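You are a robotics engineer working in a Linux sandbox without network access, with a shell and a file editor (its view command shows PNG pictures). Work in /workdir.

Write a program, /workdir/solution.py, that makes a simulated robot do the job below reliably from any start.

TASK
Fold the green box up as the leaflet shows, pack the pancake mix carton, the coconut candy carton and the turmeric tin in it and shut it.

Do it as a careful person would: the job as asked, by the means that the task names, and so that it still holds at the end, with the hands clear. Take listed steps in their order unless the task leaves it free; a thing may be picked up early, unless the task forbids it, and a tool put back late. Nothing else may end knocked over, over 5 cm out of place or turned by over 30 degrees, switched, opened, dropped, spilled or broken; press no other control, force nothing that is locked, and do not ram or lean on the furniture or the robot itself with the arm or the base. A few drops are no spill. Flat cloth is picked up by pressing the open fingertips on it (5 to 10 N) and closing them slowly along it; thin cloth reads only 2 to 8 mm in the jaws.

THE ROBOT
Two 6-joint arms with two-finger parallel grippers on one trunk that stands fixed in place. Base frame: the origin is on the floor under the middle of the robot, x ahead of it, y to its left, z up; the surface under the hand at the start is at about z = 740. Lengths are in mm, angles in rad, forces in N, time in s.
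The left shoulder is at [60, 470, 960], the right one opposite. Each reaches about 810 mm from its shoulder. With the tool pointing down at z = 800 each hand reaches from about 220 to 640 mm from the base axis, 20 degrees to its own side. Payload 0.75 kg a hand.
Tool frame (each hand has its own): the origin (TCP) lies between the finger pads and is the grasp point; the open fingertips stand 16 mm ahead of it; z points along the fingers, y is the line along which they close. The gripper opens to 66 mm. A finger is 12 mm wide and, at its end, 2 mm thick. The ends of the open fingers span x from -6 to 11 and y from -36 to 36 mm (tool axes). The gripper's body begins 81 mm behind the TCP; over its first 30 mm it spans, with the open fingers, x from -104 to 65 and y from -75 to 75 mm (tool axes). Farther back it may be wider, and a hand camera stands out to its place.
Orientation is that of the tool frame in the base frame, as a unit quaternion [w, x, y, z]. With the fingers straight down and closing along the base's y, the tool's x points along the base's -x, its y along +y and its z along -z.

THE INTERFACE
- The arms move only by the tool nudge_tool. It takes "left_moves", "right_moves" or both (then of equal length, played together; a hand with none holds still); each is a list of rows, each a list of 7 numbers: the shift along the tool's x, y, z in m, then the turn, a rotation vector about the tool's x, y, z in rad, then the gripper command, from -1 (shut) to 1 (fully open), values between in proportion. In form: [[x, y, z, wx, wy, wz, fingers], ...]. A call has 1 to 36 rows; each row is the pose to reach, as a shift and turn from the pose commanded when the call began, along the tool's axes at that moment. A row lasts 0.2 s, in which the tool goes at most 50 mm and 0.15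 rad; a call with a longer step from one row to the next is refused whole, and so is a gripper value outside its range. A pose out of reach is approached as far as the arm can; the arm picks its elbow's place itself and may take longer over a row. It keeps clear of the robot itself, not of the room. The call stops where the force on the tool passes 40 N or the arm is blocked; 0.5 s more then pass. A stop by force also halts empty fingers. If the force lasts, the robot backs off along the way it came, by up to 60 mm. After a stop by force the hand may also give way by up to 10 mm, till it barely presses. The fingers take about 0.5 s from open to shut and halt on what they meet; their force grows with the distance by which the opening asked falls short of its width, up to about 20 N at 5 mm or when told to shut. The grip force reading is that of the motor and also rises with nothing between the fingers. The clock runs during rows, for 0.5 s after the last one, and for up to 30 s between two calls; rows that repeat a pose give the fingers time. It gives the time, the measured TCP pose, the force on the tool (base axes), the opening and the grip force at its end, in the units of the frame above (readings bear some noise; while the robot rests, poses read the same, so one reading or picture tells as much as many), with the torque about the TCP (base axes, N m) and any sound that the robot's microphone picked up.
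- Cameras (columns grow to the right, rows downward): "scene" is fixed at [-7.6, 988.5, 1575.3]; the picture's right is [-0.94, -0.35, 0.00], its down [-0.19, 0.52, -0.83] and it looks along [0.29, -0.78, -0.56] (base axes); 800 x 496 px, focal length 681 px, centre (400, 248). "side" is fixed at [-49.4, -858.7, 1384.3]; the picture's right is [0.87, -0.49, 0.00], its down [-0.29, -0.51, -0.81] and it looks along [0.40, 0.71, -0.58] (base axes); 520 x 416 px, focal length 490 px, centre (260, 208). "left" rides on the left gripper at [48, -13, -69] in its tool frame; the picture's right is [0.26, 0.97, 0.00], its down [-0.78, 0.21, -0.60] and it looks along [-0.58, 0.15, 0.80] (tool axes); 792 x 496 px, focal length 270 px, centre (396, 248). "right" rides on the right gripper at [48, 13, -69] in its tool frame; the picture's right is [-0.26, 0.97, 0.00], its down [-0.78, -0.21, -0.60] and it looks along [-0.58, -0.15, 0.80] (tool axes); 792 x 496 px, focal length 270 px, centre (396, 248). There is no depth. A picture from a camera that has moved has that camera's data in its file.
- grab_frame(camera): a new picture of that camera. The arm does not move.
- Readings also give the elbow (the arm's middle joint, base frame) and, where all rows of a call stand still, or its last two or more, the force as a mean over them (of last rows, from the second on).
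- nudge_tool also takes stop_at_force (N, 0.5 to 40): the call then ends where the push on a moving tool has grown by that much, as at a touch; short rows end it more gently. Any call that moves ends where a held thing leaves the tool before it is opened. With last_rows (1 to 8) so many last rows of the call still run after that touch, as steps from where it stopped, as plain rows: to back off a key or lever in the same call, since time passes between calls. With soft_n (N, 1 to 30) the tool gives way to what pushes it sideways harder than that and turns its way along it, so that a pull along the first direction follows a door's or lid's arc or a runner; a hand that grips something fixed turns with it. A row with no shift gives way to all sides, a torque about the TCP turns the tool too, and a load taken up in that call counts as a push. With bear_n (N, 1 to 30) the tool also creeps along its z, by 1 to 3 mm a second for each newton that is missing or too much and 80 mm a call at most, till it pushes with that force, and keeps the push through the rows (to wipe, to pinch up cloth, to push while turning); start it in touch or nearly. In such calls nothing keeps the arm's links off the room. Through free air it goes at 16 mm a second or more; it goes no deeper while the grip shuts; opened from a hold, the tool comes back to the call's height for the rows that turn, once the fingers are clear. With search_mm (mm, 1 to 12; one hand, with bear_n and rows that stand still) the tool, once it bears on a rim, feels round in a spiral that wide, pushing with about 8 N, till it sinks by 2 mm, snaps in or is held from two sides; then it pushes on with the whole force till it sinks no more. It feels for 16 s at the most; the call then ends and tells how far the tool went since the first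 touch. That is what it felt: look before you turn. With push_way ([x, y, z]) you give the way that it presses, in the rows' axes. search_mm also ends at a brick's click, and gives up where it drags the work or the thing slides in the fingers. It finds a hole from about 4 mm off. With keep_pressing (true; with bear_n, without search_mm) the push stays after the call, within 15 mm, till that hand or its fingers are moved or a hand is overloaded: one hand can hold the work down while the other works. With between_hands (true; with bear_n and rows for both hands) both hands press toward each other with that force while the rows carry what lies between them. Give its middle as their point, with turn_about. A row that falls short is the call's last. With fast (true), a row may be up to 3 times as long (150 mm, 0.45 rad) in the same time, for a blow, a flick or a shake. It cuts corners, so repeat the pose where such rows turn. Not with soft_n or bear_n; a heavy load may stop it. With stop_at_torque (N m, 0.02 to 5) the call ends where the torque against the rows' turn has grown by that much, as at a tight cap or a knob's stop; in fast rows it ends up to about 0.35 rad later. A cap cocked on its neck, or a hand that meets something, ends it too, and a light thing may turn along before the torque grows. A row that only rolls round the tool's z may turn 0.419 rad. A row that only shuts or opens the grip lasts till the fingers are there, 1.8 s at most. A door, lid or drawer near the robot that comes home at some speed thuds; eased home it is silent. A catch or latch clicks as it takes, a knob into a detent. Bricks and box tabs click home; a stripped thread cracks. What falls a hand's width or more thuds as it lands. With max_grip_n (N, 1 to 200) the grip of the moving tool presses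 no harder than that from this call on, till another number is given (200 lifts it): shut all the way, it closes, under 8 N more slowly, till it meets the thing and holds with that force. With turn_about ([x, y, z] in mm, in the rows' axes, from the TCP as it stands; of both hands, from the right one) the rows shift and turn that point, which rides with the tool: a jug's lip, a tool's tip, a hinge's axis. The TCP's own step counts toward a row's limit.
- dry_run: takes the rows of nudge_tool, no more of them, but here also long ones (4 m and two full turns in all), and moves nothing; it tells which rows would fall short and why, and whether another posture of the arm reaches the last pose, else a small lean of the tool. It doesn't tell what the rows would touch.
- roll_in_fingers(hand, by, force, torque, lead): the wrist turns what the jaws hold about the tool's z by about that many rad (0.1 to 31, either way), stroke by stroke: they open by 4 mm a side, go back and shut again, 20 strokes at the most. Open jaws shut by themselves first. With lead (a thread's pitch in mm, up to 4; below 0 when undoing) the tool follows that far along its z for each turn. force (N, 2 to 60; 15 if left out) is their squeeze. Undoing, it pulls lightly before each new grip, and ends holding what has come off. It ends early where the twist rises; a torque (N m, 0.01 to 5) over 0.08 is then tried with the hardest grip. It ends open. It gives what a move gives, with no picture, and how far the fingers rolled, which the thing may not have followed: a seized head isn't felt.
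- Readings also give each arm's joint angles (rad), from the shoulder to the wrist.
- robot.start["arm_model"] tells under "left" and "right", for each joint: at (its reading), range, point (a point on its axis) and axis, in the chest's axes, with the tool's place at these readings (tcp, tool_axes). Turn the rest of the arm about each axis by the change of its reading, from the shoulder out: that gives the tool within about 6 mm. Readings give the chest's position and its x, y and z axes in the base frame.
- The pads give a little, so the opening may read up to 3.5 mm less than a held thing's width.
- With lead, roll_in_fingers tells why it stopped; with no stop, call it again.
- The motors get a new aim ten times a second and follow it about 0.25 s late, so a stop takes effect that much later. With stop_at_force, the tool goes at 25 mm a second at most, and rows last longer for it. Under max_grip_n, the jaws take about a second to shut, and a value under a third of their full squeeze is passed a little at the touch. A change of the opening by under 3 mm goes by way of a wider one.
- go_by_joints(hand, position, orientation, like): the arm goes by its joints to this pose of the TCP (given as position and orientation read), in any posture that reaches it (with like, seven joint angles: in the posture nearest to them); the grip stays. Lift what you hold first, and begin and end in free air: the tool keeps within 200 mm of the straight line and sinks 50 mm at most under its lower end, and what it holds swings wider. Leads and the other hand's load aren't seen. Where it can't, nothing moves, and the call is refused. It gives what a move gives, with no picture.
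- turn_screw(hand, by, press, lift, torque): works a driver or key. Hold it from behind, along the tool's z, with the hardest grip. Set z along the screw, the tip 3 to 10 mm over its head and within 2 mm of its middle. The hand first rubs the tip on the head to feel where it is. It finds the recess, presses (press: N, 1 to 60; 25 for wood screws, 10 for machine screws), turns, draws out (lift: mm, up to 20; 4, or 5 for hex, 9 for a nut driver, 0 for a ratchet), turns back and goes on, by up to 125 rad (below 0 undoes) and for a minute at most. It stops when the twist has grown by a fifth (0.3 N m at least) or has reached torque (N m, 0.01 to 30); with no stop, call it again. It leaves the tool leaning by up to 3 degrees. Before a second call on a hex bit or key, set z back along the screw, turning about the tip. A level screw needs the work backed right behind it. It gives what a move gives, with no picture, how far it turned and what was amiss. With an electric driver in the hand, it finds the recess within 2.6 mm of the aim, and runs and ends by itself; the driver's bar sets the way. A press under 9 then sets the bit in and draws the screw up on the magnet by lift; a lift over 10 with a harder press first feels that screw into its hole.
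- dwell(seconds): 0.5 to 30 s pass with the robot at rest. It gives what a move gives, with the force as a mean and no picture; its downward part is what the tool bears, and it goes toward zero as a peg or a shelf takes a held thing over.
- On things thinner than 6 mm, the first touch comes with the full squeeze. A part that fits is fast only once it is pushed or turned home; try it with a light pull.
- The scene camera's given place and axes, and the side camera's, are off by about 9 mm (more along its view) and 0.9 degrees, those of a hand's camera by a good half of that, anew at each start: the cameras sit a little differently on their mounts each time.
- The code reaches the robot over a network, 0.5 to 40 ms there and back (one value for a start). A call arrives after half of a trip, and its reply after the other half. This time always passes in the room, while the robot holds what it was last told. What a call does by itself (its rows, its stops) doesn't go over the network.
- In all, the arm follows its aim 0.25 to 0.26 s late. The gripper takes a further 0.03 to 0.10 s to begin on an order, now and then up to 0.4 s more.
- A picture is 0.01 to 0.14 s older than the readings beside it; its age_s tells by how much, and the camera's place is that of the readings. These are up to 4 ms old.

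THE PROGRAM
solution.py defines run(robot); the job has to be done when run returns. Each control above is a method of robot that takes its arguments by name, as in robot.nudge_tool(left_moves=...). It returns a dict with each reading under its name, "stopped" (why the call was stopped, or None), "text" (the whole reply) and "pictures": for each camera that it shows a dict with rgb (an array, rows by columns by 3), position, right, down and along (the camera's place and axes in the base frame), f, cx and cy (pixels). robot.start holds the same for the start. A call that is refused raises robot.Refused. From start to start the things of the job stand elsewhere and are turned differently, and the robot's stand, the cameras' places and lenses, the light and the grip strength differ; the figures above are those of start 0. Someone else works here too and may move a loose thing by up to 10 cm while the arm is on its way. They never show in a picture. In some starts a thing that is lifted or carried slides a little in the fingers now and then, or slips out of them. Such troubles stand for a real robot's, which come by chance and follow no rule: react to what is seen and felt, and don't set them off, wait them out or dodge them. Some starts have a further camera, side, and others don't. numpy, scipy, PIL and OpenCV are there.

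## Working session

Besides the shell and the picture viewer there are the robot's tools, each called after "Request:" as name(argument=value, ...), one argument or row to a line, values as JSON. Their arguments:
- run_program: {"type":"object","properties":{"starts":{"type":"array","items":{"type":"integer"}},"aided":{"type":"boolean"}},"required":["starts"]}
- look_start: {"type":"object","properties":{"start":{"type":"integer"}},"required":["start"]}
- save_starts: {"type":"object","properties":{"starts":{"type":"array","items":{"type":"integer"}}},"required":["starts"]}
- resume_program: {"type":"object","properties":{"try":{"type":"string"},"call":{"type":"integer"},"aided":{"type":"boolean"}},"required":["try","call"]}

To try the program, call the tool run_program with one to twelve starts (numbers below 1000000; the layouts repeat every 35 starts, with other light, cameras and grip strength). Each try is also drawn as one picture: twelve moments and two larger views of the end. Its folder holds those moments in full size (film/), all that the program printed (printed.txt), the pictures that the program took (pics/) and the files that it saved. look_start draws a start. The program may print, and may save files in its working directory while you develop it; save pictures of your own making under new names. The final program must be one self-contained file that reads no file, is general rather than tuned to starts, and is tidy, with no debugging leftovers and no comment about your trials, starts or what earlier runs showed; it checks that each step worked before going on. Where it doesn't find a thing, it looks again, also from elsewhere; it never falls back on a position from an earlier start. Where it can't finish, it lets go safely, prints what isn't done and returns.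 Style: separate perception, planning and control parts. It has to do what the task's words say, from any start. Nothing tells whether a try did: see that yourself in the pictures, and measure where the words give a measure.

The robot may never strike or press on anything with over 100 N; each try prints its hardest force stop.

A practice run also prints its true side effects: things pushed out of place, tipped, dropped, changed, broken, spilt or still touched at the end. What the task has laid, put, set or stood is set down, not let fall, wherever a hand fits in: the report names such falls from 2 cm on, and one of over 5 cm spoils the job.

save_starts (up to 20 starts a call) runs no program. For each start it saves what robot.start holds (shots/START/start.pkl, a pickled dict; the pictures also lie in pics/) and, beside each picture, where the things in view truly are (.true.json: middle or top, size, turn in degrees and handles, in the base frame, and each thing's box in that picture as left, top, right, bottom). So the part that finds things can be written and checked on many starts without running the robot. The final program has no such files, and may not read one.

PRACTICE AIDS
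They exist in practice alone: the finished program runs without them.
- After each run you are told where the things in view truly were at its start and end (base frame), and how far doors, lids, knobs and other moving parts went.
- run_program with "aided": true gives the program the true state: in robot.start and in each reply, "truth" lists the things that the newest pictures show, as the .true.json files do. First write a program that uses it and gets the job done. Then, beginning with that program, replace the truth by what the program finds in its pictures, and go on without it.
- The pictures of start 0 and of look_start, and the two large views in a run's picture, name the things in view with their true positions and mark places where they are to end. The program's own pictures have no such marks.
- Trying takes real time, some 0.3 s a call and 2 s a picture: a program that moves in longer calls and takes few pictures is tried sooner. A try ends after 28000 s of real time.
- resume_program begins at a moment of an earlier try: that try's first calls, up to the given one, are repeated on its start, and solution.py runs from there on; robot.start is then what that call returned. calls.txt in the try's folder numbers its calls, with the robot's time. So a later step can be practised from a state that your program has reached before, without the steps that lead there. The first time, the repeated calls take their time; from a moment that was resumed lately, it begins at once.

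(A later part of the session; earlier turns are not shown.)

```bash
cd /workdir; wc -l src/*.py; cat src/e_job.py
```

```text
   320 src/a_model.py
   455 src/b_perception.py
   630 src/c_planning.py
   223 src/d_control.py
   863 src/e_job.py
  2491 total


# =====================================================================================
# CONTROL: the job
# =====================================================================================

class Job:
    def __init__(self, robot):
        self.hands = Hands(robot)
        self.arms = {h: self.hands[h].arm for h in HANDS}
        self.cameras = [name for name in robot.start["pictures"] if name not in HANDS]
        self.box = self.leaflet = self.table = self.table_edge = None
        self.places, self.riding, self.pins, self.loose = {}, {}, {}, {}

    def obstacles(self, without=None, leaflet=True):
        """Balls on the leaflet and on the goods that lie about."""
        goods = [good_balls(n, T) for n, T in self.places.items() if n != without and n not in self.riding]
        return np.vstack([np.zeros((0, 4)), *goods] + ([leaflet_balls(self.leaflet)] if leaflet and self.leaflet is not None else []))

    def look_from(self, left, right):
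        poses = {"left": looking_pose(1, *left), "right": looking_pose(-1, *right)}
        self.hands.move({h: [T, T] for h, T in poses.items()}, step=45)
        return [self.hands.look(h) for h in HANDS]

    def survey(self):
        """Find everything, and calibrate both arms on the blank's outline."""
        hands = self.hands
        calibrations = [hands[h].calibration for h in HANDS]
        first = [hands.look(h) for h in HANDS]
        high = first + [view for look in HIGH_LOOKS for view in self.look_from(look, look)]
        fixed = [hands.look(camera) for camera in self.cameras]
        place = find_blank(high + fixed)
        if place is None:
            raise Failed("the green box was not found")
        low = [view for looks in zip(INNER_LOOKS, OUTER_LOOKS) for view in self.look_from(*looks)]
        hands.move({"left": [looking_pose(1, *OUTER_LOOKS[-1])]}, step=45)
        low += [view for looks in list(zip(OUTER_LOOKS, INNER_LOOKS))[::-1] for view in self.look_from(*looks)]
        box, _, _ = fit_box(high, Box(place), shift=25, reaches=(40, 30, 20, 12, 8, 5), calibrations=calibrations)
        self.box, agreeing, _ = fit_box(high + low, box, shift=25, reaches=(30, 20, 12, 8, 5, 3, 3), calibrations=calibrations)
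        fit_box(fixed, self.box, shift=0.01, reaches=(20, 12, 8, 5, 3))
        hands.mounts = {camera: view.camera for camera, view in zip(self.cameras, fixed)}
        views = high + low + fixed
        self.leaflet, self.table_edge = find_leaflet(high + fixed), find_table_edge(high + fixed)
        self.table = find_table(views)
        if self.leaflet is not None:
            x, y = apply(inverse(self.leaflet), np.dstack([GRID, np.zeros(GRID.shape[:2])]))[..., :2].transpose(2, 0, 1)
            self.table &= (x < 0) | (np.abs(y) > 215)
        print("survey", agreeing, np.round(self.box.place[:2, 3]), "edge", self.table_edge, "leaflet", np.round(self.leaflet[:2, 3]))  # DEBUG
        for name in GOODS:
            self.look_for(name, views)
        for hand in HANDS[::-1]:
            self.park(hand)

    def look_over(self, look=HIGH_LOOKS[1]):
        """Pictures of the whole table, with both hands high up and out of the way."""
        for h in HANDS[::-1]:
            self.go(h, Way(looking_pose(self.arms[h].side, *look), OPEN))
        return [self.hands.look(camera) for camera in (*HANDS, *self.cameras)]

    def look_for(self, name, views=()):
        """Find a good wherever it lies on the table, from more places as long as it does not show."""
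        views = list(views)
        for look in (None, *HIGH_LOOKS[::-1], OUTER_LOOKS[-1]):
            views += self.look_over(look) if look else []
            place = find_good(views, name, self.table) if views else None
            if place is not None:
                self.places[name] = place
                return
        raise Failed(f"the {name} was not found")

    def expect(self, name, usual, low=None, high=None):
        """Take a crease to stand at its usual degrees. With a range, the next look measures it."""
        self.box = self.box.folded({name: rad(usual)})
        if high is not None:
            self.loose[name] = (low, high)

    def locate(self, views=(), cameras=None):
        """Bring the model of the box up to date, with new pictures of all cameras that see anything."""
        cameras = [h for h in HANDS if h not in self.pins] + self.cameras if cameras is None else cameras
        views = [*views, *map(self.hands.look, cameras)]
        loose, self.loose = self.loose, {}
        self.keep("see", views, dict(guess=(self.box.place, self.box.angles), loose=loose, pins=list(self.pins)))  # DEBUG
        box = track_box(views, self.box, loose, 4 if self.pins else 9)
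        print("  misfit %.3f" % misfit(views, box))  # DEBUG
        if misfit(views, box) > 0.04:
            box = min(box, track_box(views, search_place(views, self.box), loose, 9), key=lambda b: misfit(views, b))
        shift, self.box = apart(self.box.place, box.place)[0], box
        for name in self.riding:
            self.places[name] = box.place @ self.riding[name]
        if self.pins and shift > 25:
            raise Failed("the box has moved")

    def inspect(self, worker, stance):
        """Locate the box from where a hand is and also from aside, so that even a slight lift of a panel shows."""
        hands = self.hands
        here, views = Way(hands[worker].goal, OPEN), [hands.look(worker)]
        obstacles = np.vstack([self.obstacles(), standing_balls(self.box), hands.balls(other(worker))])
        glance = plan_glance(self.arms[worker], self.box, stance, obstacles)
        if glance:
            self.go(worker, glance)
        self.locate(views)
        if glance:
            self.go(worker, here)

    def workplace(self, x, y, yaw, margin):
        """A place for the box near the wanted one, well on the table and clear of the leaflet."""
        place = on_table(max(x, self.table_edge + 70), y, rad(yaw))
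        return place if self.leaflet is None else clear_of_leaflet(self.box, place, self.leaflet, margin)

    def make_room(self, target):
        for name in sorted(GOODS, key=lambda name: -abs(self.places[name][1, 3])):
            if in_the_way(name, self.places[name], self.box, target):
                self.carry(name, free_spot(name, self.places[name], self.box, target, self.table, self.table_edge, self.obstacles(name)))

    def angle(self, name):
        """How far a crease is folded, in degrees. The two creases of the wall's top count as one."""
        return np.degrees(self.box.angles[name] + (self.box.angles["inner"] if name == "top" else 0))

    @property
    def lid_angle(self):
        """How far the lid has come from lying open, in degrees: 180 when shut."""
        return self.angle("back") + self.angle("lid")

    def go(self, name, way):
        self.hands.go(name, way, np.vstack([self.obstacles(), standing_balls(self.box)]))

    def park(self, name):
        point = np.array([330.0, 380.0 * self.arms[name].side, 900.0])
        self.go(name, Way(pose(point, leaning(self.arms[name], point, 0)), OPEN))

    def press(self, ways, force, above=35):
        """Bring hands down on way points till each bears with about this force."""
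        for h, way in ways.items():
            self.go(h, way.shifted(above * Z))
            self.pins[h] = (way, force, 0.6 * force)
        self.hands.move({h: [w.shifted(8 * Z)] for h, w in ways.items()}, step=9, free=False)
        self.hands.move({h: [w.shifted(0 * Z, -Z * share * force) for share in (0, 0.3, 0.6)] for h, w in ways.items()}, step=6, free=False)
        self.keep_pressing()
        return {h: self.pins[h][2] for h in ways}

    def keep_pressing(self):
        """Put right the force of the hands that hold something down."""
        for _ in range(4):
            ways = {}
            for h, (way, force, push) in self.pins.items():
                missing = force - self.hands[h].force[2]
                if abs(missing) > 3.5:
                    push = max(push + np.clip(0.8 * missing, -8, 8), 0.4 * force)
                    self.pins[h], ways[h] = (way, force, push), [way.shifted(0 * Z, -Z * push)]
            if not ways:
                break
            self.hands.move(ways, free=False)

    def let_up(self, *names, height=45):
        goals = {h: self.hands[h].goal for h in names}
        self.pins = {h: pin for h, pin in self.pins.items() if h not in names}
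        self.hands.move({h: [T, pose(10 * Z) @ T, pose(height * Z) @ T] for h, T in goals.items()}, step=10, free=False)

    def drag(self, place):
        """Slide the blank to a place with a hand at each end of its floor."""
        plans = plan_drag(self.arms, self.box, place, self.table_edge, self.obstacles())
        spots, plans = {h: (0, plans[h][0], CARD) for h in HANDS}, {h: plans[h][1] for h in HANDS}
        push = self.press(plans, 14)
        hands = self.hands
        first = {h: hands[h].pose[:3, 3] for h in HANDS}
        shifts = {h: [apply(blend(self.box.place, place, share), spot) - apply(self.box.place, spot)
                      for share in np.linspace(0.125, 1, 8)] for h, spot in spots.items()}
        hands.move({h: [plans[h].shifted(s, -Z * push[h]) for s in shifts[h]] for h in HANDS}, step=8, free=False)
        lead = dict.fromkeys(HANDS, 0 * Z)
        for _ in range(3):
            short = {h: (shifts[h][-1] - hands[h].pose[:3, 3] + first[h]) * (1, 1, 0) for h in HANDS}

            if max(map(np.linalg.norm, short.values())) < 3:
                break
            lead = {h: lead[h] + short[h] for h in HANDS}
            hands.move({h: [plans[h].shifted(shifts[h][-1] + lead[h], -Z * push[h])] for h in HANDS}, step=5, free=False)
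        for hand in (hands[h] for h in HANDS):
            hand.aim = hand.q
        self.let_up(*HANDS)
        self.box = Box(place, self.box.angles)
        self.locate()

    def touch_down(self, name, way):
        """Lower a hand toward a way point in small steps, till it rests lightly on what lies about there."""
        hands, hand = self.hands, self.hands[name]
        hands.move({name: [way.shifted(10 * Z), way.shifted(5 * Z)]}, step=4, free=False)
        free, lowest, unmoved = hand.force[2], hand.pose[2, 3], 0
        for height in np.arange(3.8, -18, -1.2):
            hands.move({name: [way.shifted(height * Z)]}, free=False)
            unmoved = (unmoved + 1) * (hand.pose[2, 3] > lowest - 0.4)
            lowest = hand.pose[2, 3]
            eased = 1.5 * unmoved * (lowest < way.T[2, 3] + 2.5)

            if unmoved and hand.force[2] > free + 7 - eased:
                break

    def raise_end(self, stance):
        """Lift the lid's end of the blank by friction on its edge, so that it comes to rest a little off the table."""
        hands, hand = self.hands, self.hands["right"]
        hands.move({"right": [stance.way(stance.OUTER, stance.length + 14, 9, SCOOP)]}, max_grip_n=200)
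        hands.settle("right")
        self.touch_down("right", stance.way(stance.OUTER, stance.length + 14, -CARD / 2, SCOOP))
        hands.set_grip("right", [0.0] * 6, 4)
        self.report("edge w%.0f" % hand.width, "right", stance)  # DEBUG
        first = stance.place(hand.pose, stance.OUTER, hand.width)[1]
        hand.restart_from(holding_way(stance, 0, first - 7, -9))
        ways = [holding_way(stance, 0, first - low, -7) for low in (5, 3, 3)]
        radius, width = stance.length + 13 - (OPEN - hand.width) / 2, hand.width
        ways += [edge_way(stance, a, radius, first, width) for a in (0.2, 0.6, 1.2, 2, 3.5, 5.5, 8, 11, 14, 17, 20, 23, 23, 23)]
        hands.move({"right": ways}, step=13, free=False, slew=0.008, max_grip_n=5)
        self.report("raised w%.0f" % hand.width, "right", stance)  # DEBUG
        hands.move({"right": [edge_way(stance, a, radius, first, width) for a in (23, 23, 18, 13, 9)]}, step=13, free=False, max_grip_n=5)
        self.report("lowered w%.0f" % hand.width, "right", stance)  # DEBUG
        hands.set_grip("right", [OPEN] * 2, 200)
        hands.move({"right": [stance.way(stance.OUTER, stance.length + 14, 62, SCOOP)]}, step=15, free=False)
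        self.expect("lid", 3, 0, 16)

    def bend_lid(self, stance, angle):
        """Get a fingertip under the lid's end and fold it up well beyond where it is to rest."""
        hands = self.hands
        out, up = stance.edge(angle)
        low = max(up - 16, 2.5)
        hands.move({"right": [stance.way(stance.OUTER, out + 14, low + rise, RAMP) for rise in (20, 0)]}, step=12, free=False)
        hands.settle("right")
        hands.move({"right": [stance.way(stance.OUTER, out - 22, low, RAMP)]}, step=6, free=False)
        self.report("under", "right", stance)  # DEBUG
        hands.move({"right": bending_ways(stance, np.linspace(angle + 4, LID_SET, 12))}, step=20, free=False)
        hands.dwell(4)
        self.report("up", "right", stance)  # DEBUG
        ways = bending_ways(stance, np.linspace(LID_SET, 0.4 * LID_SET, 6))
        hands.move({"right": ways + [ways[-1].shifted(stance.frame[:3, :3] @ (45, 0, 20))]}, step=20, free=False)
        self.expect("lid", 35, 0, 50)

    def crease_lid(self):
        """Fold the lid up some way, and crease its wings and its flap while they are in the air."""
        stance, swept = plan_precrease(self.arms, self.box, "lid", self.obstacles())
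        lid = card_balls(self.box.folded({"lid": rad(LID_SET)}), family("lid"))
        pin = plan_pin(self.arms["left"], self.box, [(0, 128), (0, 136)], [(swept, 16, 0), (lid, 8, 0), (standing_balls(self.box), 4, 0), (self.obstacles(), 15, 0)])
        self.park("left")
        self.go("right", stance.way(stance.OUTER, stance.length + 14, 30, SCOOP))
        self.press({"left": pin}, 20)
        self.locate()
        for _ in range(7):
            if self.angle("lid") > 25:
                break
            if self.angle("lid") > 2:
                self.bend_lid(stance.on(self.box), self.angle("lid"))
            else:
                self.raise_end(stance.on(self.box))
            self.inspect("right", stance)
        else:
            raise Failed("the lid could not be lifted")
        for name in ("far wing", "near wing", "flap"):
            for _ in range(2):
                if self.angle(name) < PRECREASED and self.angle("lid") > 10:
                    self.turn_pinched(name, *((108, 1) if name == "flap" else (88, self.angle("lid"))))
                    self.locate()
        self.let_up("left")
        self.locate()

    def turn_pinched(self, name, final, lid):
        """Pinch a wing or the flap of the raised lid and turn it to some degrees, while the lid comes to some others."""
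        hands, first = self.hands, (self.angle(name), self.angle("lid"))
        hold = plan_pinch(self.arms, self.box, name, np.linspace(first, (final, lid), 5), np.vstack([self.obstacles(), hands.balls("left")]))
< truncated lines 272-571 >
...place, sharpness = fit_good([view], name, guess, guess[2, 3] - TABLE_Z)
        print("  spot", name[:7], np.round(place[:2, 3] - guess[:2, 3]), round(sharpness, 2))  # DEBUG
        self.keep("spot", [view], (name, guess))  # DEBUG
        if sharpness < GOODS[name].plain or apart(place, guess)[0] > 25:
            return False
        self.places[name] = pose(place[:3, 3], guess[:3, :3]) if GOODS[name].round else place
        return True

    def fetch(self, name):
        """Slide a good that lies too far off toward the robot."""
        obstacles = np.vstack([self.obstacles(name), card_balls(self.box, PANELS)])
        worker, way, shift = plan_fetch(self.arms, name, self.places[name], obstacles)
        self.park(other(worker))
        push = self.press({worker: way}, 9)[worker]
        self.hands.move({worker: [way.shifted(shift, -Z * push)]}, step=8, free=False)
        self.hands[worker].aim = self.hands[worker].q
        self.let_up(worker)
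        self.look_for(name)

    def plan_pick(self, name, berth):
        """How to carry a good, which is first brought within reach if need be."""
        for tries_left in (2, 1, 0):
            plan = plan_carry(self.arms, name, self.places[name], berth, self.obstacles(name), standing_balls(self.box))
            if plan:
                return plan
            if tries_left:
                self.fetch(name)
        raise Failed(f"no arm posture was found for carrying the {name}")

    def pick_up(self, name, berth):
        """Take a good off what it lies on. Gives the hand, its hold on the good, and how the good is to lie."""
        hands = self.hands
        for tries_left in (2, 1, 0):
            worker, hold, end = self.plan_pick(name, berth)
            self.park(other(worker))
            self.go(worker, Way(pose(80 * Z) @ self.places[name] @ hold, OPEN))
            before = self.places[name]
            if self.spot_good(worker, name) or not tries_left:
                break
            self.look_for(name)
            if apart(before, self.places[name])[0] < 8:
                self.go(worker, Way(pose(80 * Z) @ before @ hold, OPEN))
                self.places[name] = before
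                break
        place = self.places[name]
        hands.move({worker: [pose(up * Z) @ place @ hold for up in (55, 28)]})
        hands.settle(worker)
        hands.move({worker: [place @ hold]}, step=8)
        hands.set_grip(worker, [0.0] * 4, 200)
        print(name[:7], worker, "width", hands[worker].width, hands.reply[worker + "_gripper_force"], np.round(berth[:2, 3]))  # DEBUG
        hands.move({worker: [pose(up * Z) @ place @ hold for up in (14, 14, 14)]}, step=4, free=False)
        print("  lifted", hands[worker].width, hands[worker].force)  # DEBUG
        return worker, hold, end

    def carry(self, name, berth):
        """Pick a good up and set it down on a berth. One that slips out is looked for and taken again."""
        hands, width = self.hands, GOODS[name].size[1]
        for _ in range(5):
            worker, hold, end = self.pick_up(name, berth)
            height = TABLE_Z + carrying_height(self.places[name], end, np.vstack([self.obstacles(name, False), standing_balls(self.box)]))
            ways = [pose((*T[:2, 3], height), T[:3, :3]) @ hold for T in (self.places[name], end)]
            for path, step in ((ways[:1], 15), (ways, 20), ([pose(12 * Z) @ end @ hold], 10)):
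                if abs(hands[worker].width - width + 1) < 5:
                    hands.move({worker: path}, step=step, free=False)
                    hands.settle(worker)
                    print("  carried", hands[worker].width, hands[worker].force)  # DEBUG
            if abs(hands[worker].width - width + 1) < 5:
                hands.move({worker: [pose(-1 * Z) @ end @ hold]}, step=4, free=False)
                hands.set_grip(worker, [width + 7] * 3, 200)
                self.let_up(worker, height=60)
                hands.move({worker: [Way(pose(80 * Z) @ end @ hold, OPEN)] * 3})
                self.places[name] = end
                self.spot_good(worker, name)
                return
            hands.set_grip(worker, [OPEN] * 2, 200)
            self.let_up(worker)
            self.look_for(name)
        raise Failed(f"the {name} could not be carried")

    def pack(self, name):
        self.carry(name, self.box.place @ GOODS[name].berth)
        self.locate()
        if in_the_box(name, self.places[name], self.box):
            self.riding[name] = inverse(self.box.place) @ self.places[name]

    def tow(self, place):
        """Pull the box to a place by its front wall."""
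        hands = self.hands
        self.park("right")
        self.go("left", wall_hold(self.box, -45, OPEN))
        self.locate()
        self.go("left", wall_hold(self.box, -20, 34.0))
        hands.move({"left": [wall_hold(self.box, 20, 34.0)]}, step=12)
        hands.set_grip("left", [0.0] * 3, 200)
        there = Box(place, self.box.angles)
        hands.move({"left": [wall_hold(there, 19, 0.0)]}, step=12, free=False)
        hands.set_grip("left", [34.0] * 2, 200)
        self.let_up("left", height=60)
        self.box = there
        self.locate()

    def lid_note(self, tag):  # DEBUG
        b = true_box(self.hands, True); S = Stance(b, "back", 0, 0, 1)  # DEBUG
        tips = {h: [np.round(apply(inverse(S.frame) @ self.hands[h].pose, (4, s * self.hands[h].width / 2, 16))[[0, 2]]).tolist() for s in (1, -1)] for h in HANDS}  # DEBUG
        print(tag, [round(np.degrees(b.angles[n])) for n in ("back", "lid", "flap", "near wing", "far wing")], np.round(b.place[:2, 3]), round(np.degrees(yaw_of(b.place))), tips, [np.round(S.across(self.hands[h].force)).tolist() for h in HANDS])  # DEBUG

    def lift_lid(self, stance):
        """Raise the back wall by the flap, till it stays well up."""
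        hands, flap = self.hands, self.angle("flap")
        start = lifting_ways(stance, flap, [0], 34.0)[0]
        self.go("right", start.shifted(-45 * start.T[:3, 2]))
        hands.move({"right": [start]}, step=12)
        hands.set_grip("right", [0.0] * 3, 200)
        self.lid_note("pinched w%.1f" % hands["right"].width)  # DEBUG
        hands.move({"right": lifting_ways(stance, flap, np.linspace(0, LID_LIFTED, 12))}, step=18, free=False)
        hands.dwell(3)
        self.lid_note("lifted w%.1f" % hands["right"].width)  # DEBUG
        back = lifting_ways(stance, flap, np.linspace(LID_LIFTED, 40, 5))
        free = Way(back[-1].T, 40.0)
        hands.move({"right": back + [free, free, free.shifted(-50 * free.T[:3, 2])]}, step=18, free=False)
        self.expect("back", 33, 0, 60)
        self.expect("lid", self.angle("lid"), 0, 35)
        self.locate()

    def raise_lid(self):
        """With the left hand holding the box down, stand the lid upright. Gives the stance of the right hand, which it leans on."""
        hands = self.hands
        lifting, pushing, pin = plan_lid(self.arms, self.box, self.obstacles())
        print("== lid", lifting.lean, lifting.flip, pushing.lean, pushing.flip, np.round(apply(inverse(self.box.place) @ pin.T, pin.at)), np.round(pin.T[:3, 2], 2))  # DEBUG
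        self.park("right")
        self.press({"left": pin}, 17)
        self.expect("lid", self.angle("lid"), max(self.angle("lid") - 10, 0), self.angle("lid") + 10)
        self.locate()
        if self.lid_angle < 28:
            self.lift_lid(lifting.on(self.box))
        self.lid_note("rest")  # DEBUG
        stance = pushing.on(self.box)
        ways = pushing_ways(stance, self.lid_angle - 10)
        self.go("right", ways[0].shifted(-30 * ways[0].T[:3, 2]))
        hands.move({"right": ways}, step=15, free=False, max_grip_n=200)
        self.lid_note("pushed")  # DEBUG
        self.expect("back", 46)
        self.expect("lid", 44)
        self.let_up("left", height=60)
        return stance

    def lower_lid(self, behind, before):
        """With the left hand backing the box, right the back wall and bring the lid well down. The right hand stays on it."""
        hands, away = self.hands, -self.box.place[:3, 1]
        self.go("left", backstop_way(before).shifted(30 * away + 10 * Z))
        hands.move({"left": [backstop_way(before).shifted(6 * away)]}, step=8, max_grip_n=200)
        hands.settle("left")
        self.lid_note("backstop")  # DEBUG
        for way in righting_ways(behind) + lowering_ways(behind):
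            hands.move({"right": [way], "left": [backstop_way(before, way.push @ away)]}, step=8, free=False)
            self.lid_note("righting")  # DEBUG
        hands.dwell(2)
        hands.move({"left": [backstop_way(before).shifted(out * away) for out in (6, 60)]}, step=8, free=False)
        self.lid_note("left")  # DEBUG
        self.expect("back", 88)
        self.expect("lid", LID_HELD - 88, 40, 80)
        self.expect("flap", 50, 36, 72)
        self.locate()

    def tuck_flap(self, stance):
        """Fold the flap in and lead it behind the front wall."""
        ways = tucking_ways(stance, self.lid_angle)
        self.go("left", ways[0].shifted(-25 * ways[0].T[:3, 2]))
        for way in ways:
            self.hands.move({"left": [way]}, step=5, free=False, max_grip_n=200)
            self.lid_note("tuck")  # DEBUG

    def press_lid(self, stance):
        """Press the lid home, let go, and see whether it stays."""
        for way in pressing_ways(stance):
            self.hands.move({"left": [way]}, step=5, free=False)
            self.lid_note("shut")  # DEBUG
        self.hands.dwell(3)
        self.let_up(*HANDS)
        self.lid_note("end")  # DEBUG
        self.expect("lid", 90)
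        self.review(LID_CREASES)

    def shut(self):
        behind = self.raise_lid()
        before = plan_tuck(self.arms, self.box, self.obstacles())
        self.lower_lid(behind, before)
        if self.lid_angle < 132:
            raise Failed("the lid did not come down")
        self.tuck_flap(before.on(self.box))
        self.press_lid(before.on(self.box))

    def press_again(self):
        stance = plan_tuck(self.arms, self.box, self.obstacles())
        self.go("left", pressing_ways(stance)[0].shifted(40 * Z))
        self.press_lid(stance)

    def withdraw(self):
        """Let go of everything and take both hands up."""
        self.pins = {}
        for h in HANDS:
            hand = self.hands[h]
            hand.grip = min(hand.width + 10, OPEN)
            for _ in range(2):
                try:
                    T = hand.pose
                    rise = max(TABLE_Z + 105 - T[2, 3], 0)
                    self.hands.move({h: [T, T] + [pose(share * (0.7 * rise * Z - 0.3 * rise * T[:3, 2])) @ T for share in (0.2, 1)]},
                                    step=12, free=False, max_grip_n=200)
                    break
                except Failed as trouble:
                    print(f"Withdrawing the {h} hand: {trouble}")

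    def review(self, creases):
        """Look at the box from high up, with some creases anywhere in their travel."""
        views = self.look_over()
        if "back" in creases:
            self.box = search_lid(views, self.box)
        self.loose = {name: TRAVEL[name.split()[-1]] for name in creases}
        self.locate(views, [])

    def attempt(self, what, creases, step, *arguments):
        """Run a step that works on some creases. Where it goes wrong, let go and see how things stand."""
        try:
            step(*arguments)
        except (Failed, self.hands.robot.Refused) as trouble:
            print(f"Trouble with {what}: {trouble}")
            self.withdraw()
            self.review(creases)
        state(self)  # DEBUG

    def bring_to(self, move, x, y, yaw, margin):
        """Get the box to about a place."""
        target = self.workplace(x, y, yaw, margin)
        for near in ((13, rad(4.5)), (15, rad(6)), (22, rad(8))):
            if np.any(np.greater(apart(self.box.place, target), near)):
                self.attempt("placing the box", (), move, target)

    def achieve(self, what, least, place, step, *arguments):
        """With the box in a place, try a step till some creases are seen to be folded by their least degrees."""
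        for tries_left in (3, 2, 1, 0):
            if all(self.angle(name) > degrees - 4 * (3 - tries_left) for name, degrees in least.items()):
                return
            if tries_left:
                self.bring_to(*place)
                self.attempt(what, dict.fromkeys(n for name in least for n in family(name)), step, *arguments)
        raise Failed(f"{what} did not work")

    def fold_tray(self):
        self.make_room(self.workplace(390, 15, 172, 12))
        for name, margin in (("far side", 14), ("near side", 8)):
            self.achieve("folding the " + name, {name: 87}, (self.drag, 390, 15, 172, margin), self.fold_over, name, 158, 5)
        place = (self.drag, 387, 8, 180, 8)
        for end, final in (("front", 154), ("back", 160)):
            least = {f"{side} {end} ear": EAR_FOLDED for side in ("near", "far")}
            self.achieve(f"folding the {end} ears", least, place, self.fold_ears, end, final)
        self.achieve("folding the front wall", {"front": 84, "top": 170}, place, self.fold_front)

    def fold_lid(self):
        place = (self.tow, 385, 160, 180, 12)
        least = dict.fromkeys(("far wing", "near wing", "flap"), PRECREASED) | {"lid": -9}
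        self.achieve("creasing the lid", least, place, self.crease_lid)
        for name in ("far wing", "near wing"):
            self.achieve("folding the " + name, {name: 90}, place, self.fold_over, name, 164, 5)

    def pack_goods(self):
        self.bring_to(self.tow, *PACKING_PLACE)
        for name in GOODS:
            for _ in range(3):
                if name not in self.riding:
                    self.attempt("packing the " + name, (), self.pack, name)
            if name not in self.riding:
                raise Failed(f"the {name} could not be packed")

    def shut_box(self):
        for least in (174, 174, 172, 170, 168):
            if self.lid_angle > least:
                return
            if self.lid_angle > 160:
                self.attempt("pressing the lid home", LID_CREASES, self.press_again)
            else:
                self.bring_to(self.tow, *PACKING_PLACE)
                self.attempt("shutting the box", LID_CREASES, self.shut)
        if self.lid_angle < 168:
            raise Failed("the lid does not stay shut")


def run(robot):
    job = Job(robot)
    stages = {"finding the things": job.survey, "folding the tray": job.fold_tray, "creasing the lid": job.fold_lid,
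              "packing the goods": job.pack_goods, "shutting the box": job.shut_box}
    try:
        for name in list(stages):
            stages[name]()
            del stages[name]
        print("The box is folded, packed and shut.")
    except Exception as trouble:
        import traceback; print(traceback.format_exc())  # DEBUG
        print(f"Stopped, since {trouble}. Not done: {', '.join(stages)}.")
        job.withdraw()
```

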